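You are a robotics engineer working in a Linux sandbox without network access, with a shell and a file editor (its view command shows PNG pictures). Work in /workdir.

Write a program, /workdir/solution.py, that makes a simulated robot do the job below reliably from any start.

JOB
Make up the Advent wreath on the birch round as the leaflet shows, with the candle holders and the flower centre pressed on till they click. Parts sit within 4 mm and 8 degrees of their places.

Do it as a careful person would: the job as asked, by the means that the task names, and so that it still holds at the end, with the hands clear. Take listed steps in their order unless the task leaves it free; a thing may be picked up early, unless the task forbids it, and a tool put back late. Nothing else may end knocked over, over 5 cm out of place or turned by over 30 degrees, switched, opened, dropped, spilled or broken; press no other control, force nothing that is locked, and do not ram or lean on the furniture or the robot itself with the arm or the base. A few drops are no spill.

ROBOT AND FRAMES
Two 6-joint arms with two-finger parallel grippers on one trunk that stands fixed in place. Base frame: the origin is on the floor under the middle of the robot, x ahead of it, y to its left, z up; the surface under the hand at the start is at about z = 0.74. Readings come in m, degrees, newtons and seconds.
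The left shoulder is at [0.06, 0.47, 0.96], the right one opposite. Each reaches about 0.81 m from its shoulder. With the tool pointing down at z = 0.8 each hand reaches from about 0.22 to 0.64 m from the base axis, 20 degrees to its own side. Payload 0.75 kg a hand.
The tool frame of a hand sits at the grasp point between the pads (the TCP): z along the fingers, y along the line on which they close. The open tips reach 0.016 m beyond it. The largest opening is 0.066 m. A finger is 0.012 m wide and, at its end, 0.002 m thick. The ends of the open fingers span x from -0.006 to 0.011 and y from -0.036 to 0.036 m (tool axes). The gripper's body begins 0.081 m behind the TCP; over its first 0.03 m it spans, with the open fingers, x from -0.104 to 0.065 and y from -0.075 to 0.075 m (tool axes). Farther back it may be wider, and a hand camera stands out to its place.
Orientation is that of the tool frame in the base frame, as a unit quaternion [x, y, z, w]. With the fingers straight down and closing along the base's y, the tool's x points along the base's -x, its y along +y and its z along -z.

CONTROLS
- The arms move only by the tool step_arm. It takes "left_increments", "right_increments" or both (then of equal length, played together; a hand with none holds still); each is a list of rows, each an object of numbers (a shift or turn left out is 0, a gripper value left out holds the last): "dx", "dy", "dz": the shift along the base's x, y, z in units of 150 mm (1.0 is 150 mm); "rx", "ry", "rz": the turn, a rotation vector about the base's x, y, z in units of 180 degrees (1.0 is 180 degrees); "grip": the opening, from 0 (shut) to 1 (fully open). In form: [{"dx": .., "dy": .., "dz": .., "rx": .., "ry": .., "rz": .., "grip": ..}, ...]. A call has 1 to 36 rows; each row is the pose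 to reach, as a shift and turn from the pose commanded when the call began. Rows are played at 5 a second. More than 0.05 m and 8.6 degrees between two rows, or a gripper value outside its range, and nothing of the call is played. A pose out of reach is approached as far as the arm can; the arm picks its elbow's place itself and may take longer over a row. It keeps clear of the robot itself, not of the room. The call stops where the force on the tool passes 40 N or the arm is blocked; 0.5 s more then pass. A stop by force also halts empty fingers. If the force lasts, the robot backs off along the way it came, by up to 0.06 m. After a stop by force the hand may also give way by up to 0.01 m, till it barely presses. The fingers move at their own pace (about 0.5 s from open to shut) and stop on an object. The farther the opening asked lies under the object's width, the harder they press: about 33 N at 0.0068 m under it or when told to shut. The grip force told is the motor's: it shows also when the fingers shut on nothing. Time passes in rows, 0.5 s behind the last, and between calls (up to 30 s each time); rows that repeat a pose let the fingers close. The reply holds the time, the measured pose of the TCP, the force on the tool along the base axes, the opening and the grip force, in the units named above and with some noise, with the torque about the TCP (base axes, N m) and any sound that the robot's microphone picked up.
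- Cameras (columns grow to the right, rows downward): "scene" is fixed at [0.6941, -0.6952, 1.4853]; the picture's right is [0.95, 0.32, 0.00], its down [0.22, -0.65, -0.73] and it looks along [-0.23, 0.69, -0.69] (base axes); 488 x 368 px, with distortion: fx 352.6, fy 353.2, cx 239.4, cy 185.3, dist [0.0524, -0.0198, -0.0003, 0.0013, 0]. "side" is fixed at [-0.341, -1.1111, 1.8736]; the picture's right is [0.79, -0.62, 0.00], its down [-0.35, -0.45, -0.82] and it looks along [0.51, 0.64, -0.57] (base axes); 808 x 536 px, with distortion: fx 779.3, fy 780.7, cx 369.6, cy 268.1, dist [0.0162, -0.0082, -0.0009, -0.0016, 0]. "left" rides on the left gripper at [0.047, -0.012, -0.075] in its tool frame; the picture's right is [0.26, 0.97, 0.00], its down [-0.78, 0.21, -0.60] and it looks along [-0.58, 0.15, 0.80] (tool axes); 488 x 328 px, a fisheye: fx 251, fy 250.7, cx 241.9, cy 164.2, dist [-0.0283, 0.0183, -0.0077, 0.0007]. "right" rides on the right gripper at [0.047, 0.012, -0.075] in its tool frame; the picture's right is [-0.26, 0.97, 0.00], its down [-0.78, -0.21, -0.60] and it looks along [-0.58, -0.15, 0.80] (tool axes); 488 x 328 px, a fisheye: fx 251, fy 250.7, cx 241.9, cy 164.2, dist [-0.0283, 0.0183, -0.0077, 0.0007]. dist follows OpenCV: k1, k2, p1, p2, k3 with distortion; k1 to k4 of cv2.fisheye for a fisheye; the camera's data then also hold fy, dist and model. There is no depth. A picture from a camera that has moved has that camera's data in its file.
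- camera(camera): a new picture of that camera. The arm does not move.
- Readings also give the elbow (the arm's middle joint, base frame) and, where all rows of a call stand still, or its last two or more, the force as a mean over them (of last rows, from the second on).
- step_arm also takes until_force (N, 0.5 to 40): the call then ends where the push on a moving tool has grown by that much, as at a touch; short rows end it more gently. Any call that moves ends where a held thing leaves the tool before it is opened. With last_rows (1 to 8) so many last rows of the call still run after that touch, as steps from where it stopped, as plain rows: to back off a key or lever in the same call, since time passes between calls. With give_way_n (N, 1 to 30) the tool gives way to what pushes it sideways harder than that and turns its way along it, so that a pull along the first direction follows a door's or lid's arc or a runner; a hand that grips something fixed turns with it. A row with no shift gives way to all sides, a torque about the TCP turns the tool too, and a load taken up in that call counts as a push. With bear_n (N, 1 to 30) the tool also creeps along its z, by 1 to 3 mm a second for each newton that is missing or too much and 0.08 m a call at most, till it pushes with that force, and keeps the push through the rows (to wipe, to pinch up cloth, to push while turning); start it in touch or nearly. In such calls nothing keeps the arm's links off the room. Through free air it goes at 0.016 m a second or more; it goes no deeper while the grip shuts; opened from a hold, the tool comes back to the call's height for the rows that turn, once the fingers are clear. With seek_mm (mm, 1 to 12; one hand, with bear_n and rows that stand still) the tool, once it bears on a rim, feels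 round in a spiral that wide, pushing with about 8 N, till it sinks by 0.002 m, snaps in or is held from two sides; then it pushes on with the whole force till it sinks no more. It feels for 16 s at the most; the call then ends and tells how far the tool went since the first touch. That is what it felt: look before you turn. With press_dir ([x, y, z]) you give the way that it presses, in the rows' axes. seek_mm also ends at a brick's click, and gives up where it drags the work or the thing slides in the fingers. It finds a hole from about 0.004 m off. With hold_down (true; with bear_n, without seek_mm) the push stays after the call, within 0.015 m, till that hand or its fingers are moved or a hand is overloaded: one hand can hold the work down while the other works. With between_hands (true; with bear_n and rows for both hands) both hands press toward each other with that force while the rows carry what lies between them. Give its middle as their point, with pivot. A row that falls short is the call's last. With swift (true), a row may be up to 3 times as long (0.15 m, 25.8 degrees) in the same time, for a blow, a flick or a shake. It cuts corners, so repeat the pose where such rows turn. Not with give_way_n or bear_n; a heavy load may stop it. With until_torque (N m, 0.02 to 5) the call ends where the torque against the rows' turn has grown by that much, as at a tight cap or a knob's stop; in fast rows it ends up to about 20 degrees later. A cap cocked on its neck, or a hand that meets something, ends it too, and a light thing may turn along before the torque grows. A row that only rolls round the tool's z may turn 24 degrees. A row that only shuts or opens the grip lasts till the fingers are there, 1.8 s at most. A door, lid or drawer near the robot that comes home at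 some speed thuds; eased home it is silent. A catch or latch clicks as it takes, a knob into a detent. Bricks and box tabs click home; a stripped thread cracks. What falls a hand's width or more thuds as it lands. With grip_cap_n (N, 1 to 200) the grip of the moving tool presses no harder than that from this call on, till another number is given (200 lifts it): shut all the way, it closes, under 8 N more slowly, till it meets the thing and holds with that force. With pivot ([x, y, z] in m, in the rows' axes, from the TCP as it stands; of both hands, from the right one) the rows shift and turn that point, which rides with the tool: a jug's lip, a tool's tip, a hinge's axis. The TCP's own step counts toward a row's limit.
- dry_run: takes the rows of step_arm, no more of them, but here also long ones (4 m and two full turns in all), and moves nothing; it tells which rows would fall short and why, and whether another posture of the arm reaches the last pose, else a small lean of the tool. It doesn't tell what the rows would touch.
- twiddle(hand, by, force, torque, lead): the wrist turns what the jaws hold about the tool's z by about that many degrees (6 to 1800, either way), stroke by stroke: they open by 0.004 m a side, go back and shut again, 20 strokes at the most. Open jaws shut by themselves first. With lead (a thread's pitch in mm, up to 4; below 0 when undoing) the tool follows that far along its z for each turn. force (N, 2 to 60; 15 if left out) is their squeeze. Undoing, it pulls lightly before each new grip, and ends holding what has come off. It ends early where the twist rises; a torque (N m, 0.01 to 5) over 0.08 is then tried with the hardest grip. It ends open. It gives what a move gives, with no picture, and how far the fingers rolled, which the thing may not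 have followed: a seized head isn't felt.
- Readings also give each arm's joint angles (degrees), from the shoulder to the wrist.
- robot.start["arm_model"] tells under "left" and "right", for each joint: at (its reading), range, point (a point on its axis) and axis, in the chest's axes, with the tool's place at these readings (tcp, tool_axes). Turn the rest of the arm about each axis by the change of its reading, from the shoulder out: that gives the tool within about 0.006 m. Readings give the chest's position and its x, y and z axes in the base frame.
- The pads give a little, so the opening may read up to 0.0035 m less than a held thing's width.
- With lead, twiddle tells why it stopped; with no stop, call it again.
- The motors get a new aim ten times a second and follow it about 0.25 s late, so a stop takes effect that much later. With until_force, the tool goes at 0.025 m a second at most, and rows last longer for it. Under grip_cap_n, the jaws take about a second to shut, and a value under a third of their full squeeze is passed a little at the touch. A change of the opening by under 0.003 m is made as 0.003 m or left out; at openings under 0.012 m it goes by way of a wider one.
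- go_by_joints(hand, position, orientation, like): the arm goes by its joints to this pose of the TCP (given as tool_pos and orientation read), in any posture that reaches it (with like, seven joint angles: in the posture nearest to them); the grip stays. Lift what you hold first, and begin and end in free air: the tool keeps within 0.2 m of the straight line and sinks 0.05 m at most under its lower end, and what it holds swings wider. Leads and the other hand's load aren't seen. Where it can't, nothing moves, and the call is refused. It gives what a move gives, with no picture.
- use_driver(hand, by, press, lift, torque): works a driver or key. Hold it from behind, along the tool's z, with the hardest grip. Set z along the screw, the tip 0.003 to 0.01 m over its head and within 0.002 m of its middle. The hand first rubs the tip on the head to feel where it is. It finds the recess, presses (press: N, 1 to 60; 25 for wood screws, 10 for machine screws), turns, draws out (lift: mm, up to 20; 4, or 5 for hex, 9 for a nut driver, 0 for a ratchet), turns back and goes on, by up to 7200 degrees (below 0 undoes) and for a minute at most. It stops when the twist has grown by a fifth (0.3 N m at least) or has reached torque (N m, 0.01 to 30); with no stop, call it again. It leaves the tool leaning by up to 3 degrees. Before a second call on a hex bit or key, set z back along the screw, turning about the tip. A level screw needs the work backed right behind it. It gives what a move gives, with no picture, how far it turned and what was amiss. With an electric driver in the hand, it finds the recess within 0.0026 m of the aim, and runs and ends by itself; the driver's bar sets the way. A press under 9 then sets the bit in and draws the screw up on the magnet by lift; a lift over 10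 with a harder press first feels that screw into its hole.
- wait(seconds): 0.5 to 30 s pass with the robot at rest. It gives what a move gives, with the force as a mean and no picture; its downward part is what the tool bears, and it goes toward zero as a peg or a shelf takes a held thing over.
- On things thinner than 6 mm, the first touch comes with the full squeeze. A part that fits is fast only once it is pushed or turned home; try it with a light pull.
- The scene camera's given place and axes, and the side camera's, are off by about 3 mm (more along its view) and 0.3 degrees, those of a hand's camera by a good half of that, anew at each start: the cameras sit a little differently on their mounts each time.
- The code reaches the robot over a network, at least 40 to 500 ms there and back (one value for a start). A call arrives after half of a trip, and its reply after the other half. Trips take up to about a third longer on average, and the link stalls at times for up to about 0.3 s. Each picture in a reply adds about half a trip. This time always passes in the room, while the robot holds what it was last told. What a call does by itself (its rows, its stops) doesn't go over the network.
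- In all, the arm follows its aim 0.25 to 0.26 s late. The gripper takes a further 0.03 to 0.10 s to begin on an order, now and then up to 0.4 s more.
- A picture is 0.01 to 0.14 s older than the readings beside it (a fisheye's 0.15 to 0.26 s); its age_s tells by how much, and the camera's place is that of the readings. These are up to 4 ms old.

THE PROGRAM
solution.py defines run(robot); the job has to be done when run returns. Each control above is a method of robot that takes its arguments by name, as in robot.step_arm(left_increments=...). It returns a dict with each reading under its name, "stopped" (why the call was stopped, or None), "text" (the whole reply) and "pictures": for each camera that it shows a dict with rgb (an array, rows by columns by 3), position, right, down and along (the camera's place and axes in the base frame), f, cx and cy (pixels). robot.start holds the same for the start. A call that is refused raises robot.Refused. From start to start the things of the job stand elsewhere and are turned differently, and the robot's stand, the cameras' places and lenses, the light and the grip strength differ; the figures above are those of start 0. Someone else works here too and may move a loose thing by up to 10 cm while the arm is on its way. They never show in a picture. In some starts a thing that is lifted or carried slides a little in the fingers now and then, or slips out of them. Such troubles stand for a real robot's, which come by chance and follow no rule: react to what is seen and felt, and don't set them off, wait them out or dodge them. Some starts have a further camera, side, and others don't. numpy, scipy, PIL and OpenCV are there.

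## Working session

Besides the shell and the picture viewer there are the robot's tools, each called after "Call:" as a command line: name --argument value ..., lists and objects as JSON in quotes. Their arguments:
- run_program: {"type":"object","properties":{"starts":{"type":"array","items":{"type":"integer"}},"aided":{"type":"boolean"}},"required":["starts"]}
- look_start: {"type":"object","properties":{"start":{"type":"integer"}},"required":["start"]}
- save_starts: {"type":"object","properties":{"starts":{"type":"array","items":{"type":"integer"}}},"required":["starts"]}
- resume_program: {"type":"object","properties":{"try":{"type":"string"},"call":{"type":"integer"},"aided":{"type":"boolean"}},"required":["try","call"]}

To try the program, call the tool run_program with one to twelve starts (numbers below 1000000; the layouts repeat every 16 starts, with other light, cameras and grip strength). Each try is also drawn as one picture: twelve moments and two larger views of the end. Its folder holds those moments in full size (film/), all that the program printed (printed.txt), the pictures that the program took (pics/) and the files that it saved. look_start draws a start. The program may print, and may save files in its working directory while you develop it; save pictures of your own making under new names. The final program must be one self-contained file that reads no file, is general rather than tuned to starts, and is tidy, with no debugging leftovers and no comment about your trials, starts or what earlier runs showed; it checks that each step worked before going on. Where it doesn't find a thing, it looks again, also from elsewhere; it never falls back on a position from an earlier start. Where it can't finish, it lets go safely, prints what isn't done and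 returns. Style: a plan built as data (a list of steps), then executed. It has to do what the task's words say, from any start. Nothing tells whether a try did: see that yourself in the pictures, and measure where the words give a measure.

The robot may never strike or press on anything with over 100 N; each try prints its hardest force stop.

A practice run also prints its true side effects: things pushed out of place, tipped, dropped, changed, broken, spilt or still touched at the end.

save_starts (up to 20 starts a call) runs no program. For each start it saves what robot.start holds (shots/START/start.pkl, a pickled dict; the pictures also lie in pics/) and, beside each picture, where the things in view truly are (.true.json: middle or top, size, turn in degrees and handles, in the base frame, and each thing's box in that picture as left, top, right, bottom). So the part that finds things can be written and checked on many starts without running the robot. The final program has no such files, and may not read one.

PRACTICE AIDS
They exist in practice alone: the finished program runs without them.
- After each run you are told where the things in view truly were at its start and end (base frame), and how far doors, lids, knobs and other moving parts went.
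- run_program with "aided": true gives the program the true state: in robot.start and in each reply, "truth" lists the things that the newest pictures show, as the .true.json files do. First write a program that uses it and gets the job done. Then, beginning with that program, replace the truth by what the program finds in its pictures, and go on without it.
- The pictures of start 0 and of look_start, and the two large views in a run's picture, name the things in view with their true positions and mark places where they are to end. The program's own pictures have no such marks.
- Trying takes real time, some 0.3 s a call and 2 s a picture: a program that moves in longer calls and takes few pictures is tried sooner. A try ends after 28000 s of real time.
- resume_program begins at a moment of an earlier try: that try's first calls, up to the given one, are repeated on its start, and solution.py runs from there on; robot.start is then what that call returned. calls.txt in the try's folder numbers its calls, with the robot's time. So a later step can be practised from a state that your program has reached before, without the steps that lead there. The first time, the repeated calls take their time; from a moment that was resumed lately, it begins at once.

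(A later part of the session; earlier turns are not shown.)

View /workdir/v/a.png

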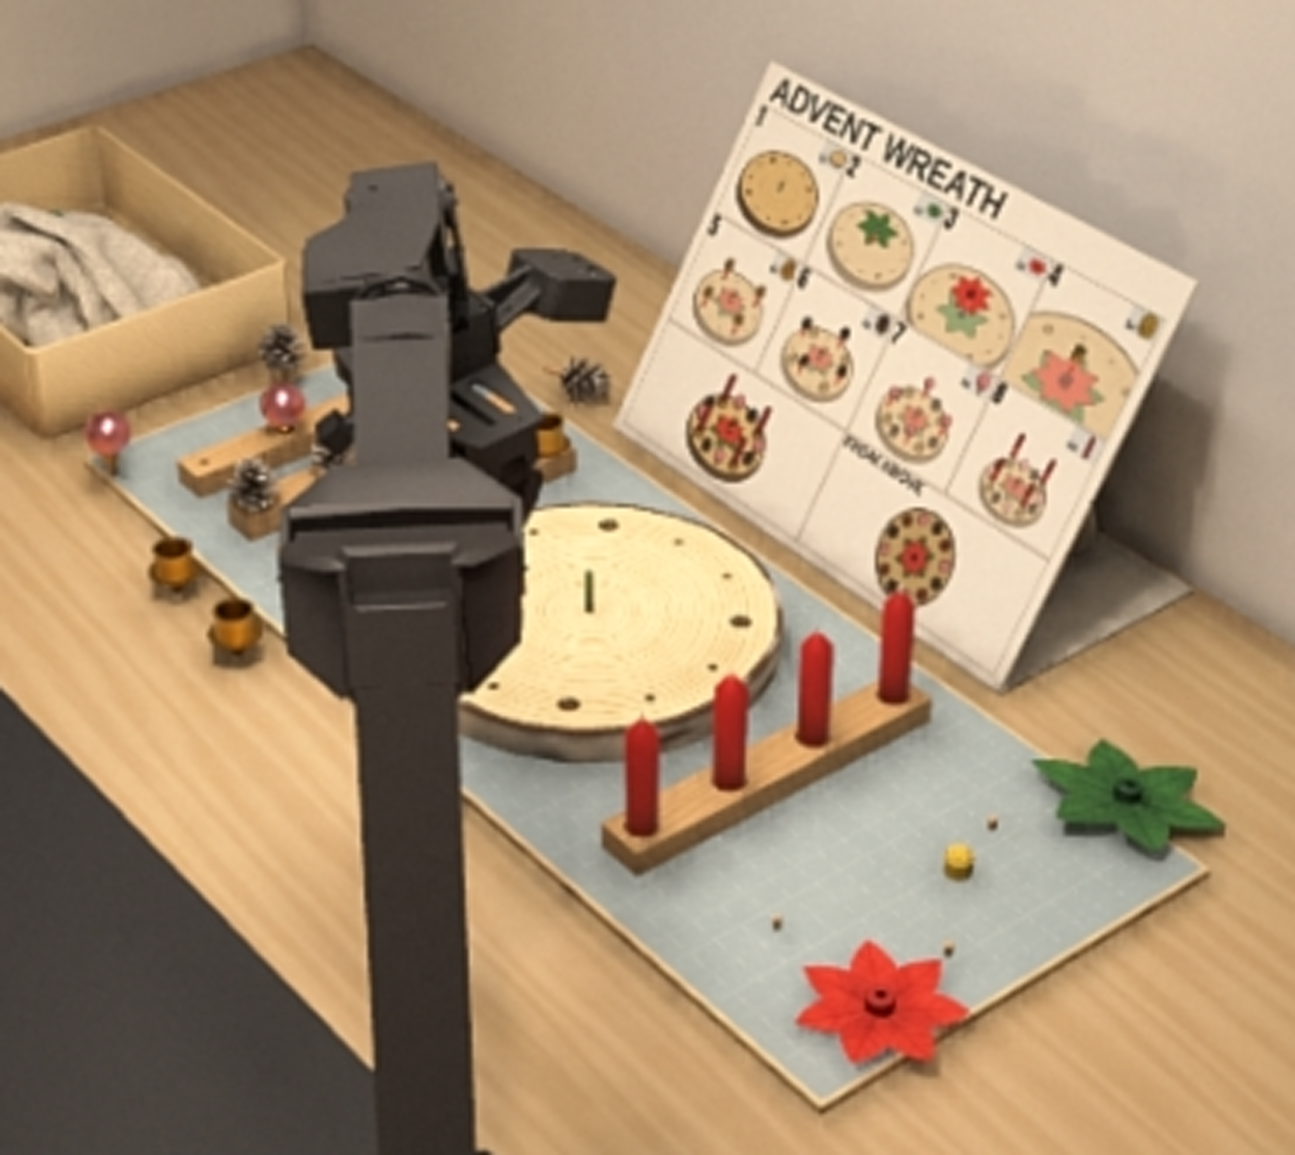

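View /workdir/v/b.png

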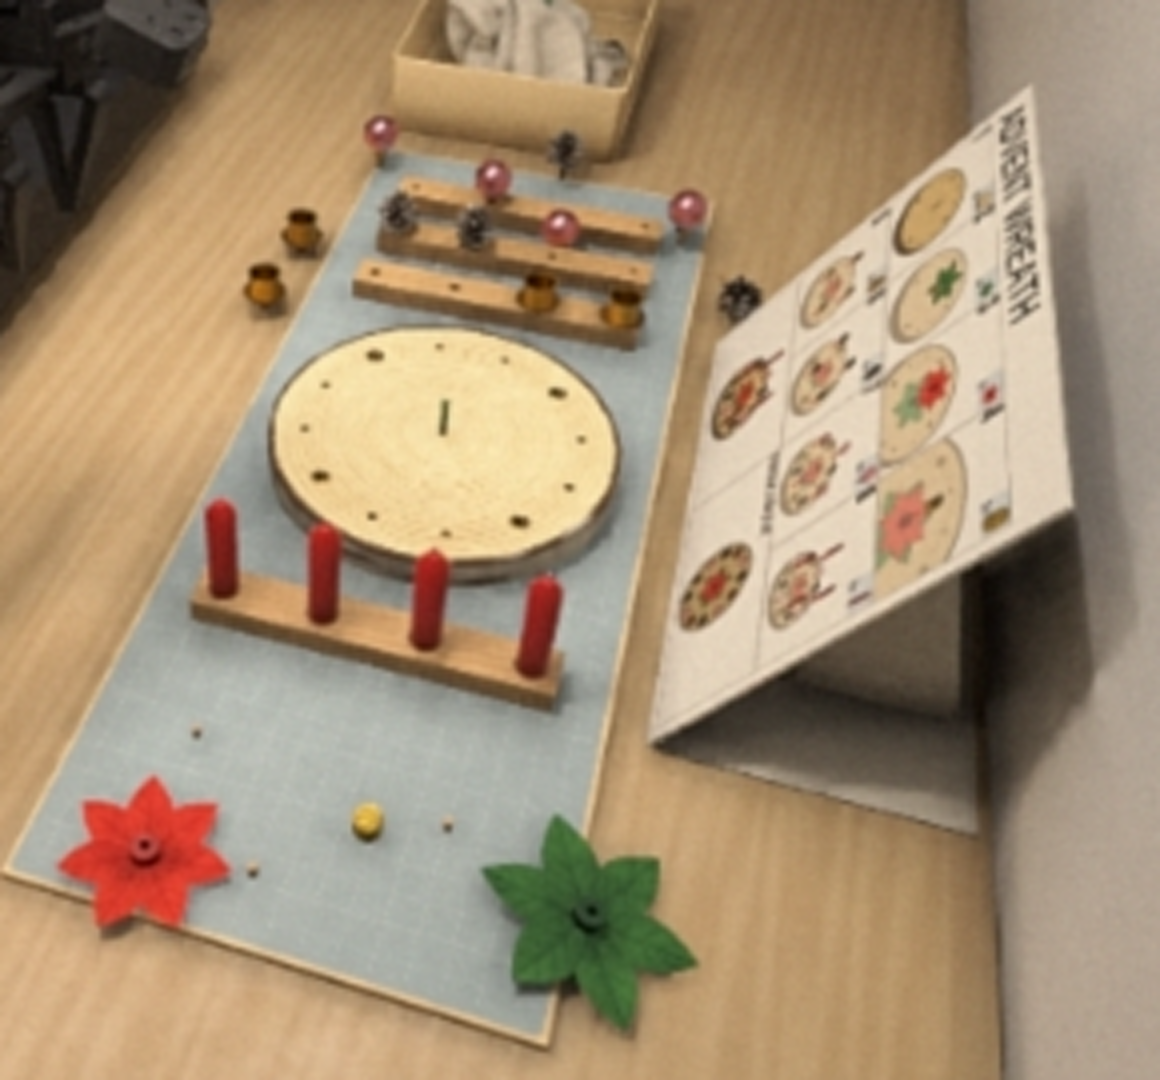

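View /workdir/v/c.png

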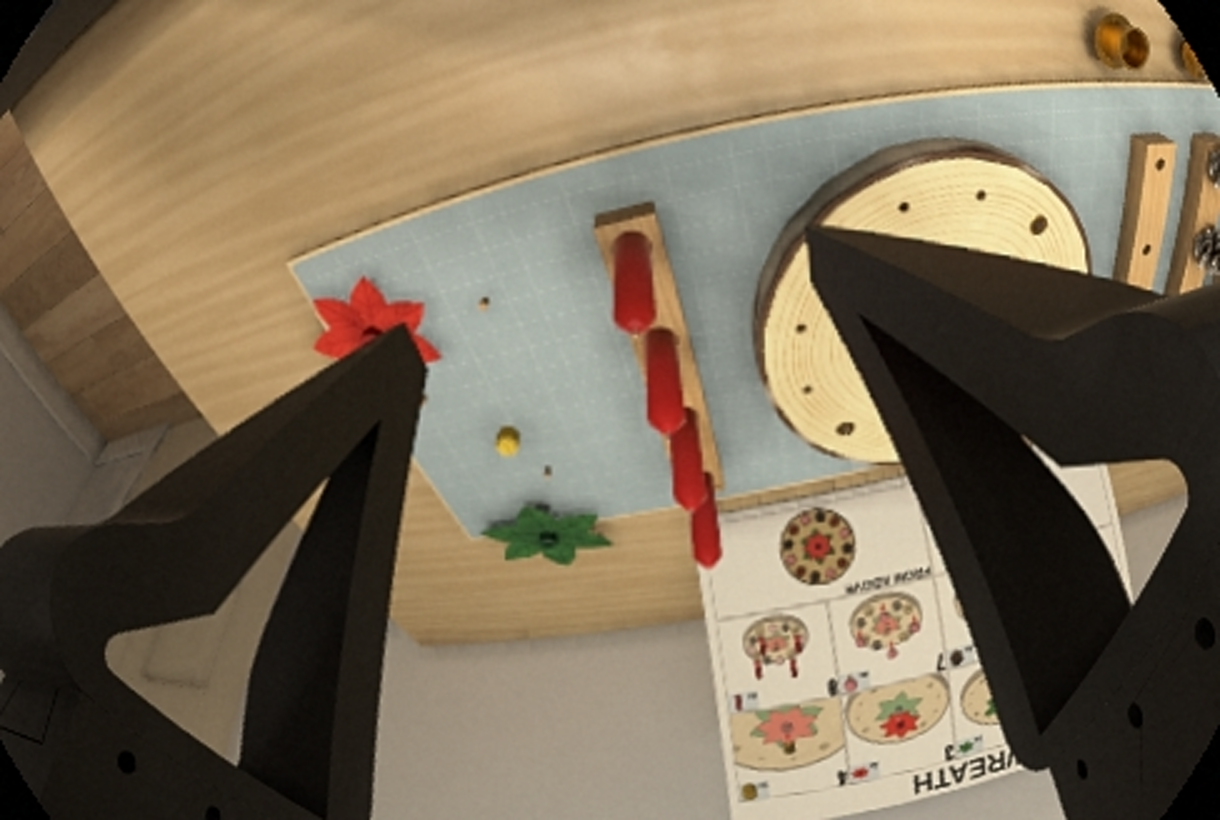

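```bash
cd /workdir; cat > common.py <<'E'
import pickle,cv2,json,numpy as np
def load(s):
    return pickle.load(open(f'/workdir/shots/{s}/start.pkl','rb'))
def truth(s):
    out={}
    for c in ('scene','side','left','right'):
        try: t=json.load(open(f'/workdir/shots/{s}/pics/000_{c}.true.json'))
        except FileNotFoundError: continue
        for x in t['things']:
            out[(x['name'],tuple(x['centre']))]=x
    return sorted(out.values(),key=lambda x:x['name'])
E
python3 -c "
from common import *
for s in range(16):
    print('---',s)
    for x in truth(s): print('  ',x['name'],x['centre'],x['size'],x['yaw'],x['tilt'],x['foot_top_z'],{k:v for k,v in x.items() if k not in ('name','centre','size','yaw','tilt','foot_top_z','box')} or '')
" > v/truth.txt; head -150 v/truth.txt
python3 -c "
from common import *
for g in range(4):
    ims=[load(s)['pictures']['side']['rgb'][...,::-1] for s in range(g*4,g*4+4)]
    cv2.imwrite(f'v/side{g}.png',np.vstack([np.hstack(ims[:2]),np.hstack(ims[2:])]))
"
```

```text
--- 0
   bauble pick [0.406, 0.462, 0.775] [0.034, 0.034, 0.055] 30.0 0 [0.748, 0.803] 
   bauble pick [0.525, 0.41, 0.779] [0.034, 0.034, 0.055] -90.0 0 [0.752, 0.807] 
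   bauble pick [0.595, 0.376, 0.77] [0.034, 0.034, 0.055] -179.0 41 [0.738, 0.802] 
   bauble pick [0.697, 0.42, 0.775] [0.034, 0.034, 0.055] -176.0 0 [0.748, 0.803] 
   candle holder [0.369, 0.227, 0.758] [0.038, 0.038, 0.037] -135.0 0 [0.74, 0.777] 
   candle holder [0.374, 0.316, 0.758] [0.038, 0.038, 0.037] 128.0 0 [0.74, 0.777] 
   green leaf whorl [0.728, -0.262, 0.753] [0.128, 0.111, 0.012] 177.0 10 [0.734, 0.772] 
   pine cone pick [0.455, 0.34, 0.779] [0.039, 0.037, 0.054] -90.0 0 [0.752, 0.806] 
   pine cone pick [0.525, 0.34, 0.779] [0.039, 0.037, 0.054] -90.0 0 [0.752, 0.806] 
   pine cone pick [0.577, 0.494, 0.775] [0.039, 0.037, 0.054] -30.0 0 [0.748, 0.802] 
   pine cone pick [0.752, 0.346, 0.759] [0.039, 0.037, 0.054] -117.0 99 [0.73, 0.787] 
   red candle [0.455, -0.11, 0.8] [0.021, 0.021, 0.097] -90.0 0 [0.752, 0.849] 
   red candle [0.525, -0.11, 0.8] [0.021, 0.021, 0.097] -90.0 0 [0.752, 0.849] 
   red candle [0.595, -0.11, 0.8] [0.021, 0.021, 0.097] -90.0 0 [0.752, 0.849] 
   red candle [0.665, -0.11, 0.8] [0.021, 0.021, 0.097] -90.0 0 [0.752, 0.849] 
   red petal whorl [0.475, -0.303, 0.754] [0.099, 0.102, 0.012] 159.0 0 [0.748, 0.76] 
--- 1
   bauble pick [0.439, 0.508, 0.767] [0.034, 0.034, 0.055] 66.0 0 [0.74, 0.795] 
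   bauble pick [0.525, 0.41, 0.779] [0.034, 0.034, 0.055] -90.0 0 [0.752, 0.807] 
   bauble pick [0.606, 0.365, 0.775] [0.034, 0.034, 0.055] 167.0 0 [0.748, 0.803] 
   bauble pick [0.659, 0.476, 0.775] [0.034, 0.034, 0.055] 40.0 0 [0.748, 0.803] 
   candle holder [0.423, 0.267, 0.762] [0.038, 0.038, 0.037] -85.0 49 [0.73, 0.794] 
   candle holder [0.525, 0.27, 0.771] [0.038, 0.038, 0.037] -90.0 0 [0.753, 0.79] 
   green leaf whorl [0.712, -0.265, 0.754] [0.128, 0.111, 0.012] 40.0 0 [0.748, 0.76] 
   pine cone pick [0.381, 0.31, 0.758] [0.039, 0.037, 0.054] 40.0 77 [0.726, 0.79] 
   pine cone pick [0.303, 0.391, 0.76] [0.039, 0.037, 0.054] -91.0 120 [0.724, 0.797] 
   pine cone pick [0.706, 0.33, 0.775] [0.039, 0.037, 0.054] 87.0 0 [0.748, 0.802] 
   pine cone pick [0.577, 0.504, 0.767] [0.039, 0.037, 0.054] 154.0 0 [0.74, 0.794] 
   red candle [0.455, -0.11, 0.8] [0.021, 0.021, 0.097] -90.0 0 [0.752, 0.849] 
   red candle [0.525, -0.11, 0.8] [0.021, 0.021, 0.097] -90.0 0 [0.752, 0.849] 
   red candle [0.595, -0.11, 0.8] [0.021, 0.021, 0.097] -90.0 0 [0.752, 0.849] 
   red candle [0.665, -0.11, 0.8] [0.021, 0.021, 0.097] -90.0 0 [0.752, 0.849] 
   red petal whorl [0.475, -0.217, 0.754] [0.099, 0.102, 0.012] -90.0 0 [0.748, 0.76] 
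--- 2
   bauble pick [0.436, 0.448, 0.775] [0.034, 0.034, 0.055] 3.0 0 [0.748, 0.803] 
   bauble pick [0.504, 0.326, 0.77] [0.034, 0.034, 0.055] 8.0 42 [0.734, 0.806] 
   bauble pick [0.595, 0.36, 0.779] [0.034, 0.034, 0.055] -90.0 0 [0.752, 0.807] 
   bauble pick [0.52, 0.415, 0.775] [0.034, 0.034, 0.055] -168.0 0 [0.748, 0.803] 
   candle holder [0.455, 0.22, 0.771] [0.038, 0.038, 0.037] -90.0 0 [0.753, 0.79] 
   candle holder [0.366, 0.229, 0.758] [0.038, 0.038, 0.037] 54.0 0 [0.74, 0.777] 
   green leaf whorl [0.635, -0.324, 0.754] [0.128, 0.111, 0.012] -2.0 0 [0.748, 0.76] 
   pine cone pick [0.312, 0.286, 0.758] [0.039, 0.037, 0.054] -90.0 77 [0.726, 0.79] 
   pine cone pick [0.525, 0.29, 0.779] [0.039, 0.037, 0.054] -86.0 0 [0.752, 0.806] 
   pine cone pick [0.619, 0.448, 0.775] [0.039, 0.037, 0.054] -56.0 0 [0.748, 0.802] 
   pine cone pick [0.594, 0.29, 0.779] [0.039, 0.037, 0.054] 96.0 0 [0.752, 0.806] 
   red candle [0.455, -0.16, 0.8] [0.021, 0.021, 0.097] -90.0 0 [0.752, 0.849] 
   red candle [0.525, -0.16, 0.8] [0.021, 0.021, 0.097] -90.0 0 [0.752, 0.849] 
   red candle [0.595, -0.16, 0.8] [0.021, 0.021, 0.097] -90.0 0 [0.752, 0.849] 
   red candle [0.665, -0.16, 0.8] [0.021, 0.021, 0.097] -90.0 0 [0.752, 0.849] 
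   red petal whorl [0.477, -0.351, 0.754] [0.099, 0.102, 0.012] 141.0 0 [0.748, 0.76] 
--- 3
   bauble pick [0.421, 0.45, 0.775] [0.034, 0.034, 0.055] 45.0 0 [0.748, 0.803] 
   bauble pick [0.525, 0.41, 0.779] [0.034, 0.034, 0.055] -90.0 0 [0.752, 0.807] 
   bauble pick [0.639, 0.447, 0.775] [0.034, 0.034, 0.055] 100.0 0 [0.748, 0.803] 
   bauble pick [0.705, 0.448, 0.775] [0.034, 0.034, 0.055] 152.0 0 [0.748, 0.803] 
   candle holder [0.363, 0.206, 0.758] [0.038, 0.038, 0.037] -106.0 0 [0.74, 0.777] 
   candle holder [0.46, 0.24, 0.762] [0.038, 0.038, 0.037] 12.0 48 [0.731, 0.794] 
   green leaf whorl [0.71, -0.267, 0.754] [0.128, 0.111, 0.012] 143.0 0 [0.748, 0.76] 
   pine cone pick [0.328, 0.384, 0.76] [0.039, 0.037, 0.054] 170.0 120 [0.724, 0.797] 
   pine cone pick [0.363, 0.273, 0.767] [0.039, 0.037, 0.054] 3.0 0 [0.74, 0.794] 
   pine cone pick [0.576, 0.464, 0.775] [0.039, 0.037, 0.054] -66.0 0 [0.748, 0.802] 
   pine cone pick [0.59, 0.375, 0.769] [0.039, 0.037, 0.054] -152.0 43 [0.731, 0.807] 
   red candle [0.455, -0.11, 0.8] [0.021, 0.021, 0.097] -90.0 0 [0.752, 0.849] 
   red candle [0.525, -0.11, 0.8] [0.021, 0.021, 0.097] -90.0 0 [0.752, 0.849] 
   red candle [0.595, -0.11, 0.8] [0.021, 0.021, 0.097] -90.0 0 [0.752, 0.849] 
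   red candle [0.665, -0.11, 0.8] [0.021, 0.021, 0.097] -90.0 0 [0.752, 0.849] 
   red petal whorl [0.475, -0.218, 0.754] [0.099, 0.102, 0.012] -90.0 0 [0.748, 0.76] 
--- 4
   bauble pick [0.476, 0.495, 0.775] [0.034, 0.034, 0.055] -41.0 0 [0.748, 0.803] 
   bauble pick [0.402, 0.322, 0.775] [0.034, 0.034, 0.055] -15.0 0 [0.748, 0.803] 
   bauble pick [0.578, 0.445, 0.775] [0.034, 0.034, 0.055] 180.0 0 [0.748, 0.803] 
   bauble pick [0.583, 0.52, 0.767] [0.034, 0.034, 0.055] 148.0 49 [0.731, 0.803] 
   candle holder [0.455, 0.27, 0.771] [0.038, 0.038, 0.037] -90.0 0 [0.753, 0.79] 
   candle holder [0.378, 0.227, 0.758] [0.038, 0.038, 0.037] -74.0 0 [0.74, 0.777] 
   green leaf whorl [0.628, -0.314, 0.754] [0.128, 0.111, 0.012] -83.0 0 [0.748, 0.76] 
   pine cone pick [0.455, 0.34, 0.779] [0.039, 0.037, 0.054] -90.0 0 [0.752, 0.806] 
   pine cone pick [0.53, 0.307, 0.77] [0.039, 0.037, 0.054] 46.0 38 [0.733, 0.808] 
   pine cone pick [0.717, 0.471, 0.775] [0.039, 0.037, 0.054] 75.0 0 [0.748, 0.802] 
   pine cone pick [0.652, 0.479, 0.775] [0.039, 0.037, 0.054] 145.0 0 [0.748, 0.802] 
   red candle [0.455, -0.11, 0.8] [0.021, 0.021, 0.097] -90.0 0 [0.752, 0.849] 
   red candle [0.525, -0.11, 0.8] [0.021, 0.021, 0.097] -90.0 0 [0.752, 0.849] 
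   red candle [0.595, -0.11, 0.8] [0.021, 0.021, 0.097] -90.0 0 [0.752, 0.849] 
   red candle [0.665, -0.11, 0.8] [0.021, 0.021, 0.097] -90.0 0 [0.752, 0.849] 
   red petal whorl [0.475, -0.218, 0.754] [0.099, 0.102, 0.012] -90.0 0 [0.748, 0.76] 
--- 5
   bauble pick [0.415, 0.411, 0.775] [0.034, 0.034, 0.055] -152.0 0 [0.748, 0.803] 
   bauble pick [0.39, 0.201, 0.767] [0.034, 0.034, 0.055] -11.0 0 [0.74, 0.795] 
   bauble pick [0.719, 0.56, 0.753] [0.034, 0.034, 0.055] -23.0 67 [0.723, 0.782] 
   bauble pick [0.651, 0.447, 0.775] [0.034, 0.034, 0.055] 168.0 0 [0.748, 0.803] 
   candle holder [0.455, 0.27, 0.771] [0.038, 0.038, 0.037] -90.0 0 [0.753, 0.79] 
   candle holder [0.356, 0.261, 0.758] [0.038, 0.038, 0.037] -53.0 0 [0.74, 0.777] 
   green leaf whorl [0.664, -0.287, 0.754] [0.128, 0.111, 0.012] -74.0 0 [0.748, 0.76] 
   pine cone pick [0.455, 0.34, 0.779] [0.039, 0.037, 0.054] -90.0 0 [0.752, 0.806] 
   pine cone pick [0.528, 0.307, 0.77] [0.039, 0.037, 0.054] 74.0 39 [0.734, 0.806] 
   pine cone pick [0.724, 0.339, 0.767] [0.039, 0.037, 0.054] 55.0 0 [0.74, 0.794] 
   pine cone pick [0.575, 0.469, 0.767] [0.039, 0.037, 0.054] -43.0 99 [0.736, 0.797] 
   red candle [0.455, -0.11, 0.8] [0.021, 0.021, 0.097] -90.0 0 [0.752, 0.849] 
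   red candle [0.525, -0.11, 0.8] [0.021, 0.021, 0.097] -90.0 0 [0.752, 0.849] 
   red candle [0.595, -0.11, 0.8] [0.021, 0.021, 0.097] -90.0 0 [0.752, 0.849] 
   red candle [0.665, -0.11, 0.8] [0.021, 0.021, 0.097] -90.0 0 [0.752, 0.849] 
   red petal whorl [0.475, -0.218, 0.754] [0.099, 0.102, 0.012] -90.0 0 [0.748, 0.76] 
--- 6
   bauble pick [0.406, 0.422, 0.775] [0.034, 0.034, 0.055] -133.0 0 [0.748, 0.803] 
   bauble pick [0.525, 0.36, 0.779] [0.034, 0.034, 0.055] -90.0 0 [0.752, 0.807] 
   bauble pick [0.594, 0.44, 0.775] [0.034, 0.034, 0.055] -114.0 0 [0.748, 0.803] 
   bauble pick [0.699, 0.377, 0.775] [0.034, 0.034, 0.055] -13.0 0 [0.748, 0.803] 
   candle holder [0.423, 0.286, 0.762] [0.038, 0.038, 0.037] 47.0 49 [0.73, 0.794] 
   candle holder [0.525, 0.22, 0.771] [0.038, 0.038, 0.037] -90.0 0 [0.753, 0.79] 
   green leaf whorl [0.724, -0.266, 0.753] [0.128, 0.111, 0.012] -85.0 12 [0.735, 0.772] 
   pine cone pick [0.359, 0.183, 0.767] [0.039, 0.037, 0.054] 89.0 0 [0.74, 0.794] 
   pine cone pick [0.525, 0.29, 0.779] [0.039, 0.037, 0.054] -90.0 0 [0.752, 0.806] 
   pine cone pick [0.595, 0.29, 0.779] [0.039, 0.037, 0.054] -90.0 0 [0.752, 0.806] 
   pine cone pick [0.697, 0.275, 0.775] [0.039, 0.037, 0.054] 173.0 0 [0.748, 0.802] 
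   red candle [0.455, -0.16, 0.8] [0.021, 0.021, 0.097] -90.0 0 [0.752, 0.849] 
   red candle [0.525, -0.16, 0.8] [0.021, 0.021, 0.097] -90.0 0 [0.752, 0.849] 
   red candle [0.595, -0.16, 0.8] [0.021, 0.021, 0.097] -90.0 0 [0.752, 0.849] 
   red candle [0.665, -0.16, 0.8] [0.021, 0.021, 0.097] -90.0 0 [0.752, 0.849] 
   red petal whorl [0.487, -0.336, 0.754] [0.099, 0.102, 0.012] 162.0 0 [0.748, 0.76] 
--- 7
   bauble pick [0.403, 0.443, 0.775] [0.034, 0.034, 0.055] 154.0 0 [0.748, 0.803] 
   bauble pick [0.525, 0.41, 0.779] [0.034, 0.034, 0.055] -90.0 0 [0.752, 0.807] 
   bauble pick [0.533, 0.468, 0.775] [0.034, 0.034, 0.055] -94.0 0 [0.748, 0.803] 
   bauble pick [0.717, 0.474, 0.775] [0.034, 0.034, 0.055] 25.0 0 [0.748, 0.803] 
   candle holder [0.366, 0.347, 0.758] [0.038, 0.038, 0.037] -24.0 0 [0.74, 0.777] 
   candle holder [0.525, 0.27, 0.771] [0.038, 0.038, 0.037] -90.0 0 [0.753, 0.79] 
   green leaf whorl [0.684, -0.263, 0.754] [0.128, 0.111, 0.012] 179.0 0 [0.748, 0.76] 
   pine cone pick [0.385, 0.279, 0.767] [0.039, 0.037, 0.054] 174.0 0 [0.74, 0.794] 
   pine cone pick [0.472, 0.306, 0.77] [0.039, 0.037, 0.054] 1.0 40 [0.737, 0.803] 
   pine cone pick [0.602, 0.505, 0.767] [0.039, 0.037, 0.054] 20.0 0 [0.74, 0.794] 
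   pine cone pick [0.657, 0.375, 0.769] [0.039, 0.037, 0.054] 0.0 42 [0.737, 0.802] 
   red candle [0.455, -0.11, 0.8] [0.021, 0.021, 0.097] -90.0 0 [0.752, 0.849] 
   red candle [0.525, -0.11, 0.8] [0.021, 0.021, 0.097] -90.0 0 [0.752, 0.849] 
   red candle [0.595, -0.11, 0.8] [0.021, 0.021, 0.097] -90.0 0 [0.752, 0.849] 
   red candle [0.665, -0.11, 0.8] [0.021, 0.021, 0.097] -90.0 0 [0.752, 0.849] 
   red petal whorl [0.473, -0.325, 0.754] [0.099, 0.102, 0.012] 76.0 0 [0.748, 0.76] 
--- 8
   bauble pick [0.396, 0.402, 0.767] [0.034, 0.034, 0.055] -125.0 0 [0.74, 0.795] 
   bauble pick [0.507, 0.376, 0.77] [0.034, 0.034, 0.055] 166.0 41 [0.735, 0.805] 
   bauble pick [0.636, 0.473, 0.775] [0.034, 0.034, 0.055] 54.0 0 [0.748, 0.803] 
   bauble pick [0.716, 0.374, 0.775] [0.034, 0.034, 0.055] -61.0 0 [0.748, 0.803] 
   candle holder [0.521, 0.302, 0.762] [0.038, 0.038, 0.037] 21.0 48 [0.731, 0.794] 
   candle holder [0.386, 0.324, 0.758] [0.038, 0.038, 0.037] -47.0 0 [0.74, 0.777] 
   green leaf whorl [0.666, -0.312, 0.754] [0.128, 0.111, 0.012] 29.0 0 [0.748, 0.76] 
   pine cone pick [0.455, 0.34, 0.779] [0.039, 0.037, 0.054] -90.0 0 [0.752, 0.806] 
   pine cone pick [0.368, 0.225, 0.767] [0.039, 0.037, 0.054] -41.0 0 [0.74, 0.794] 
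   pine cone pick [0.595, 0.34, 0.779] [0.039, 0.037, 0.054] -90.0 0 [0.752, 0.806] 
   pine cone pick [0.566, 0.487, 0.775] [0.039, 0.037, 0.054] 23.0 0 [0.748, 0.802] 
   red candle [0.455, -0.11, 0.8] [0.021, 0.021, 0.097] -90.0 0 [0.752, 0.849] 
   red candle [0.525, -0.11, 0.8] [0.021, 0.021, 0.097] -90.0 0 [0.752, 0.849] 
```

View /workdir/v/side0.png

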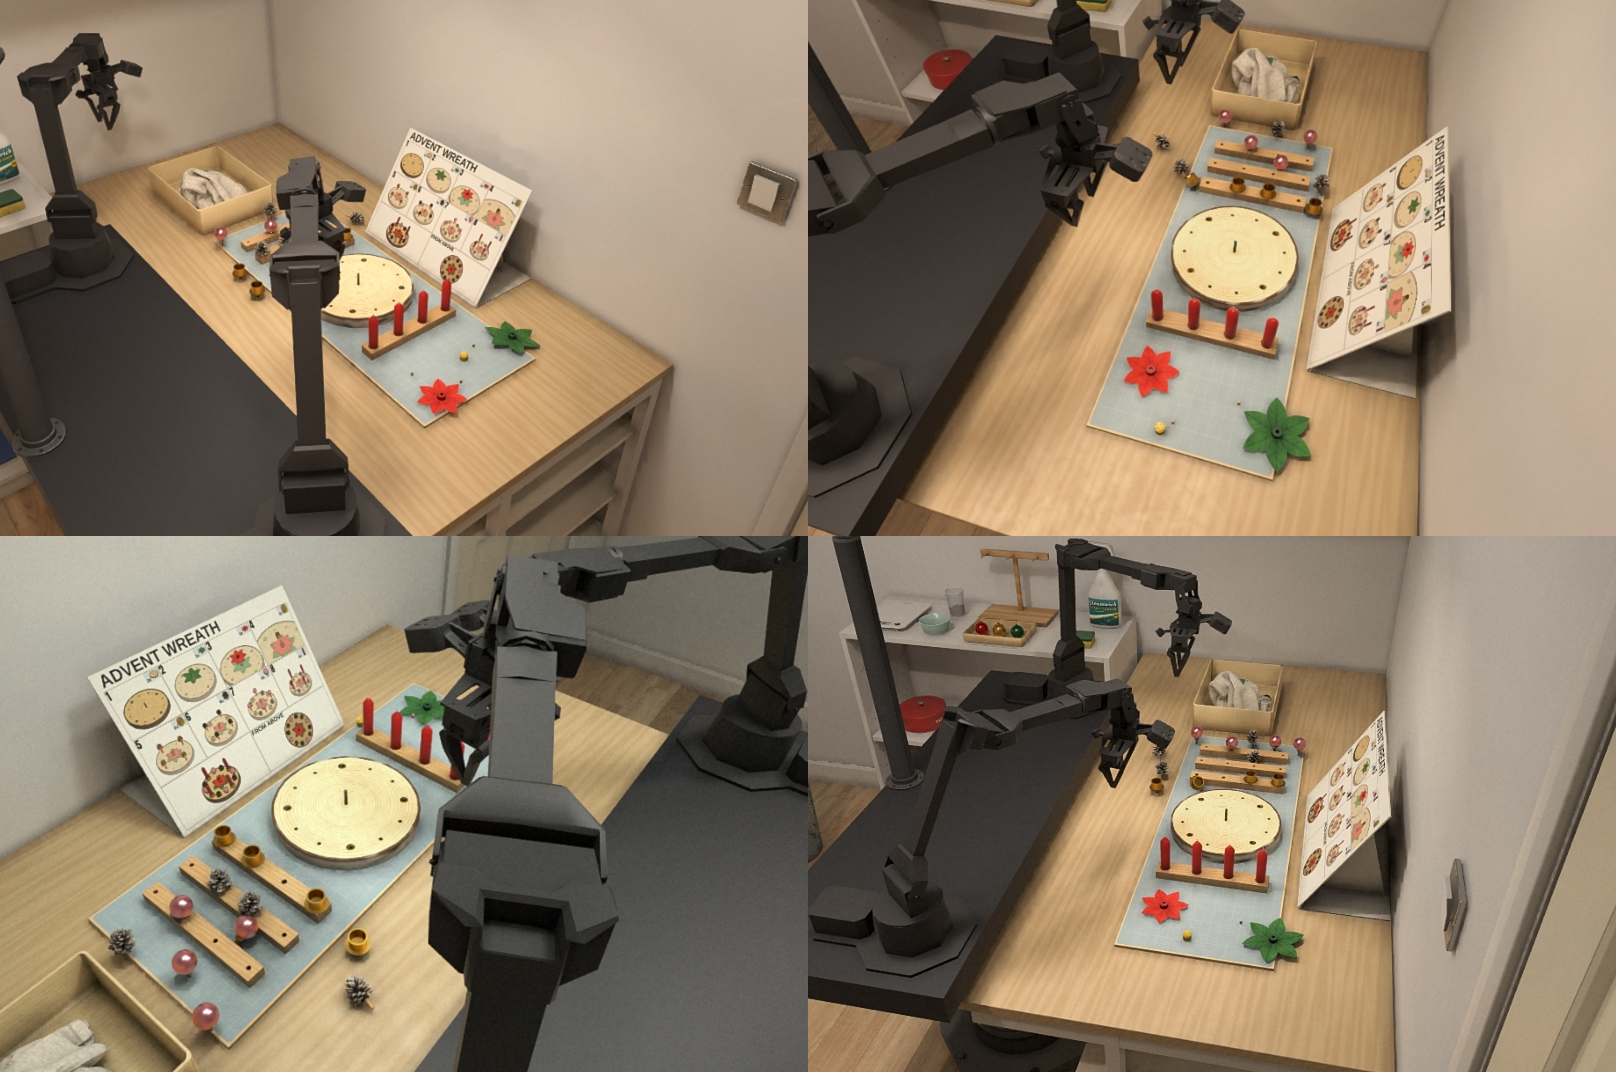

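View /workdir/v/side1.png

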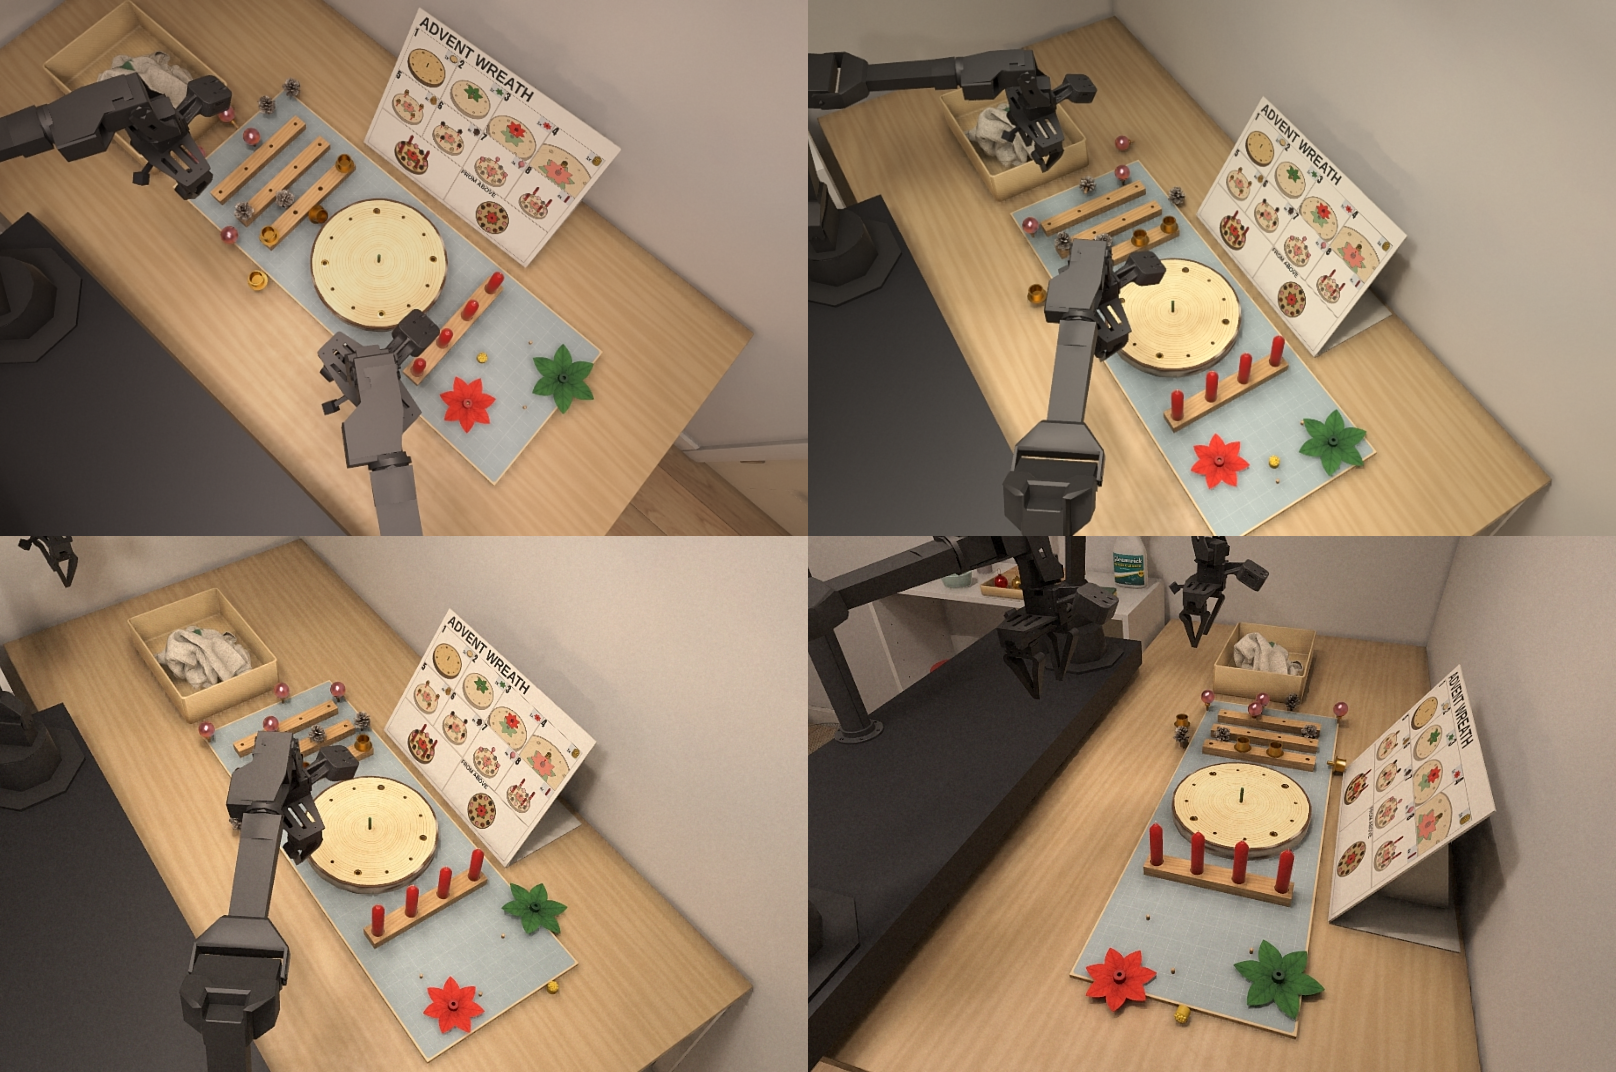

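```bash
cd /workdir; sed -n '151,400p' v/truth.txt | grep -v "red candle" | sed 's/\[0.03[0-9], 0.03[0-9], 0.0[0-9]*\]//' ; grep "red candle" v/truth.txt | awk '{print $3,$4,$5,$10}' | sort | uniq -c
```

```text
   red petal whorl [0.475, -0.217, 0.754] [0.099, 0.102, 0.012] -90.0 0 [0.748, 0.76] 
--- 9
   bauble pick [0.477, 0.478, 0.775]  -63.0 0 [0.748, 0.803] 
   bauble pick [0.525, 0.41, 0.779]  -90.0 0 [0.752, 0.807] 
   bauble pick [0.586, 0.368, 0.775]  -84.0 0 [0.748, 0.803] 
   bauble pick [0.644, 0.477, 0.775]  -80.0 0 [0.748, 0.803] 
   candle holder [0.455, 0.27, 0.771]  -90.0 0 [0.753, 0.79] 
   candle holder [0.376, 0.193, 0.758]  53.0 0 [0.74, 0.777] 
   green leaf whorl [0.696, -0.249, 0.754] [0.128, 0.111, 0.012] -102.0 0 [0.748, 0.76] 
   pine cone pick [0.371, 0.317, 0.767]  -150.0 0 [0.74, 0.794] 
   pine cone pick [0.525, 0.34, 0.779]  -90.0 0 [0.752, 0.806] 
   pine cone pick [0.573, 0.464, 0.775]  -13.0 0 [0.748, 0.802] 
   pine cone pick [0.716, 0.438, 0.763]  -86.0 39 [0.73, 0.796] 
   red petal whorl [0.475, -0.218, 0.754] [0.099, 0.102, 0.012] -90.0 0 [0.748, 0.76] 
--- 10
   bauble pick [0.41, 0.462, 0.775]  24.0 0 [0.748, 0.803] 
   bauble pick [0.516, 0.437, 0.775]  70.0 0 [0.748, 0.803] 
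   bauble pick [0.595, 0.41, 0.779]  -90.0 0 [0.752, 0.807] 
   bauble pick [0.692, 0.378, 0.775]  121.0 0 [0.748, 0.803] 
   candle holder [0.36, 0.226, 0.758]  105.0 0 [0.74, 0.777] 
   candle holder [0.525, 0.27, 0.771]  -90.0 0 [0.753, 0.79] 
   green leaf whorl [0.669, -0.315, 0.754] [0.128, 0.111, 0.012] 11.0 0 [0.748, 0.76] 
   pine cone pick [0.455, 0.34, 0.779]  -90.0 0 [0.752, 0.806] 
   pine cone pick [0.38, 0.314, 0.759]  -67.0 99 [0.73, 0.787] 
   pine cone pick [0.595, 0.34, 0.779]  -90.0 0 [0.752, 0.806] 
   pine cone pick [0.652, 0.6, 0.76]  116.0 120 [0.724, 0.797] 
   red petal whorl [0.475, -0.217, 0.754] [0.099, 0.102, 0.012] -90.0 0 [0.748, 0.76] 
--- 11
   bauble pick [0.391, 0.463, 0.767]  -43.0 0 [0.74, 0.795] 
   bauble pick [0.389, 0.264, 0.767]  119.0 0 [0.74, 0.795] 
   bauble pick [0.622, 0.377, 0.775]  -176.0 0 [0.748, 0.803] 
   bauble pick [0.723, 0.49, 0.767]  -49.0 0 [0.74, 0.795] 
   candle holder [0.358, 0.198, 0.758]  -74.0 0 [0.74, 0.777] 
   candle holder [0.525, 0.27, 0.771]  -90.0 0 [0.753, 0.79] 
   green leaf whorl [0.706, -0.294, 0.754] [0.128, 0.111, 0.012] 48.0 0 [0.748, 0.76] 
   pine cone pick [0.506, 0.373, 0.775]  -51.0 0 [0.748, 0.802] 
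   pine cone pick [0.294, 0.352, 0.759]  24.0 99 [0.728, 0.789] 
   pine cone pick [0.558, 0.504, 0.767]  94.0 0 [0.74, 0.794] 
   pine cone pick [0.618, 0.504, 0.767]  109.0 0 [0.74, 0.794] 
   red petal whorl [0.475, -0.218, 0.754] [0.099, 0.102, 0.012] -90.0 0 [0.748, 0.76] 
--- 12
   bauble pick [0.389, 0.365, 0.767]  79.0 0 [0.74, 0.795] 
   bauble pick [0.522, 0.319, 0.775]  -86.0 0 [0.748, 0.803] 
   bauble pick [0.592, 0.444, 0.775]  -61.0 0 [0.748, 0.803] 
   bauble pick [0.649, 0.325, 0.77]  179.0 41 [0.738, 0.802] 
   candle holder [0.462, 0.252, 0.762]  -35.0 49 [0.73, 0.794] 
   candle holder [0.525, 0.22, 0.771]  -90.0 0 [0.753, 0.79] 
   green leaf whorl [0.702, -0.337, 0.754] [0.128, 0.111, 0.012] 125.0 0 [0.748, 0.76] 
   pine cone pick [0.517, 0.408, 0.775]  -77.0 0 [0.748, 0.802] 
   pine cone pick [0.356, 0.244, 0.767]  158.0 0 [0.74, 0.794] 
   pine cone pick [0.702, 0.298, 0.775]  -6.0 0 [0.748, 0.802] 
   pine cone pick [0.666, 0.453, 0.767]  -82.0 0 [0.74, 0.794] 
   red petal whorl [0.475, -0.267, 0.754] [0.099, 0.102, 0.012] -90.0 0 [0.748, 0.76] 
--- 13
   bauble pick [0.447, 0.408, 0.775]  -121.0 0 [0.748, 0.803] 
   bauble pick [0.522, 0.4, 0.775]  -164.0 0 [0.748, 0.803] 
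   bauble pick [0.602, 0.426, 0.775]  176.0 0 [0.748, 0.803] 
   bauble pick [0.678, 0.407, 0.775]  -50.0 0 [0.748, 0.803] 
   candle holder [0.382, 0.207, 0.758]  33.0 0 [0.74, 0.777] 
   candle holder [0.483, 0.252, 0.762]  -68.0 48 [0.733, 0.792] 
   green leaf whorl [0.691, -0.278, 0.754] [0.128, 0.111, 0.012] -158.0 0 [0.748, 0.76] 
   pine cone pick [0.507, 0.323, 0.775]  -77.0 0 [0.748, 0.802] 
   pine cone pick [0.365, 0.299, 0.767]  -115.0 0 [0.74, 0.794] 
   pine cone pick [0.595, 0.29, 0.779]  -90.0 0 [0.752, 0.806] 
   pine cone pick [0.665, 0.29, 0.779]  -90.0 0 [0.752, 0.806] 
   red petal whorl [0.475, -0.267, 0.754] [0.099, 0.102, 0.012] -90.0 0 [0.748, 0.76] 
--- 14
   bauble pick [0.395, 0.436, 0.767]  107.0 0 [0.74, 0.795] 
   bauble pick [0.372, 0.288, 0.767]  -74.0 0 [0.74, 0.795] 
   bauble pick [0.602, 0.331, 0.775]  174.0 0 [0.748, 0.803] 
   bauble pick [0.562, 0.424, 0.775]  -76.0 0 [0.748, 0.803] 
   candle holder [0.386, 0.166, 0.758]  76.0 0 [0.74, 0.777] 
   candle holder [0.359, 0.228, 0.758]  124.0 0 [0.74, 0.777] 
   green leaf whorl [0.658, -0.335, 0.754] [0.128, 0.111, 0.012] 35.0 0 [0.748, 0.76] 
   pine cone pick [0.455, 0.29, 0.779]  -90.0 0 [0.752, 0.806] 
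   pine cone pick [0.526, 0.257, 0.775]  145.0 0 [0.748, 0.802] 
   pine cone pick [0.689, 0.429, 0.775]  125.0 0 [0.748, 0.802] 
   pine cone pick [0.714, 0.314, 0.775]  -34.0 0 [0.748, 0.802] 
   red petal whorl [0.488, -0.317, 0.754] [0.099, 0.102, 0.012] 35.0 0 [0.748, 0.76] 
--- 15
   bauble pick [0.463, 0.507, 0.767]  -102.0 0 [0.74, 0.795] 
   bauble pick [0.525, 0.41, 0.779]  -90.0 0 [0.752, 0.807] 
   bauble pick [0.609, 0.384, 0.775]  120.0 0 [0.748, 0.803] 
   bauble pick [0.619, 0.472, 0.775]  -115.0 0 [0.748, 0.803] 
   candle holder [0.41, 0.246, 0.766]  90.0 0 [0.748, 0.785] 
   candle holder [0.518, 0.309, 0.762]  169.0 49 [0.733, 0.791] 
   green leaf whorl [0.654, -0.323, 0.754] [0.128, 0.111, 0.012] -95.0 0 [0.748, 0.76] 
   pine cone pick [0.449, 0.306, 0.77]  -110.0 39 [0.734, 0.806] 
   pine cone pick [0.379, 0.313, 0.767]  -45.0 0 [0.74, 0.794] 
   pine cone pick [0.557, 0.506, 0.767]  -172.0 0 [0.74, 0.794] 
   pine cone pick [0.68, 0.462, 0.775]  -165.0 0 [0.748, 0.802] 
   red petal whorl [0.491, -0.268, 0.754] [0.099, 0.102, 0.012] 98.0 0 [0.748, 0.76] 
     11 [0.455, -0.11, 0.8] 0
      5 [0.455, -0.16, 0.8] 0
     11 [0.525, -0.11, 0.8] 0
      5 [0.525, -0.16, 0.8] 0
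     11 [0.595, -0.11, 0.8] 0
      5 [0.595, -0.16, 0.8] 0
     11 [0.665, -0.11, 0.8] 0
      5 [0.665, -0.16, 0.8] 0
```

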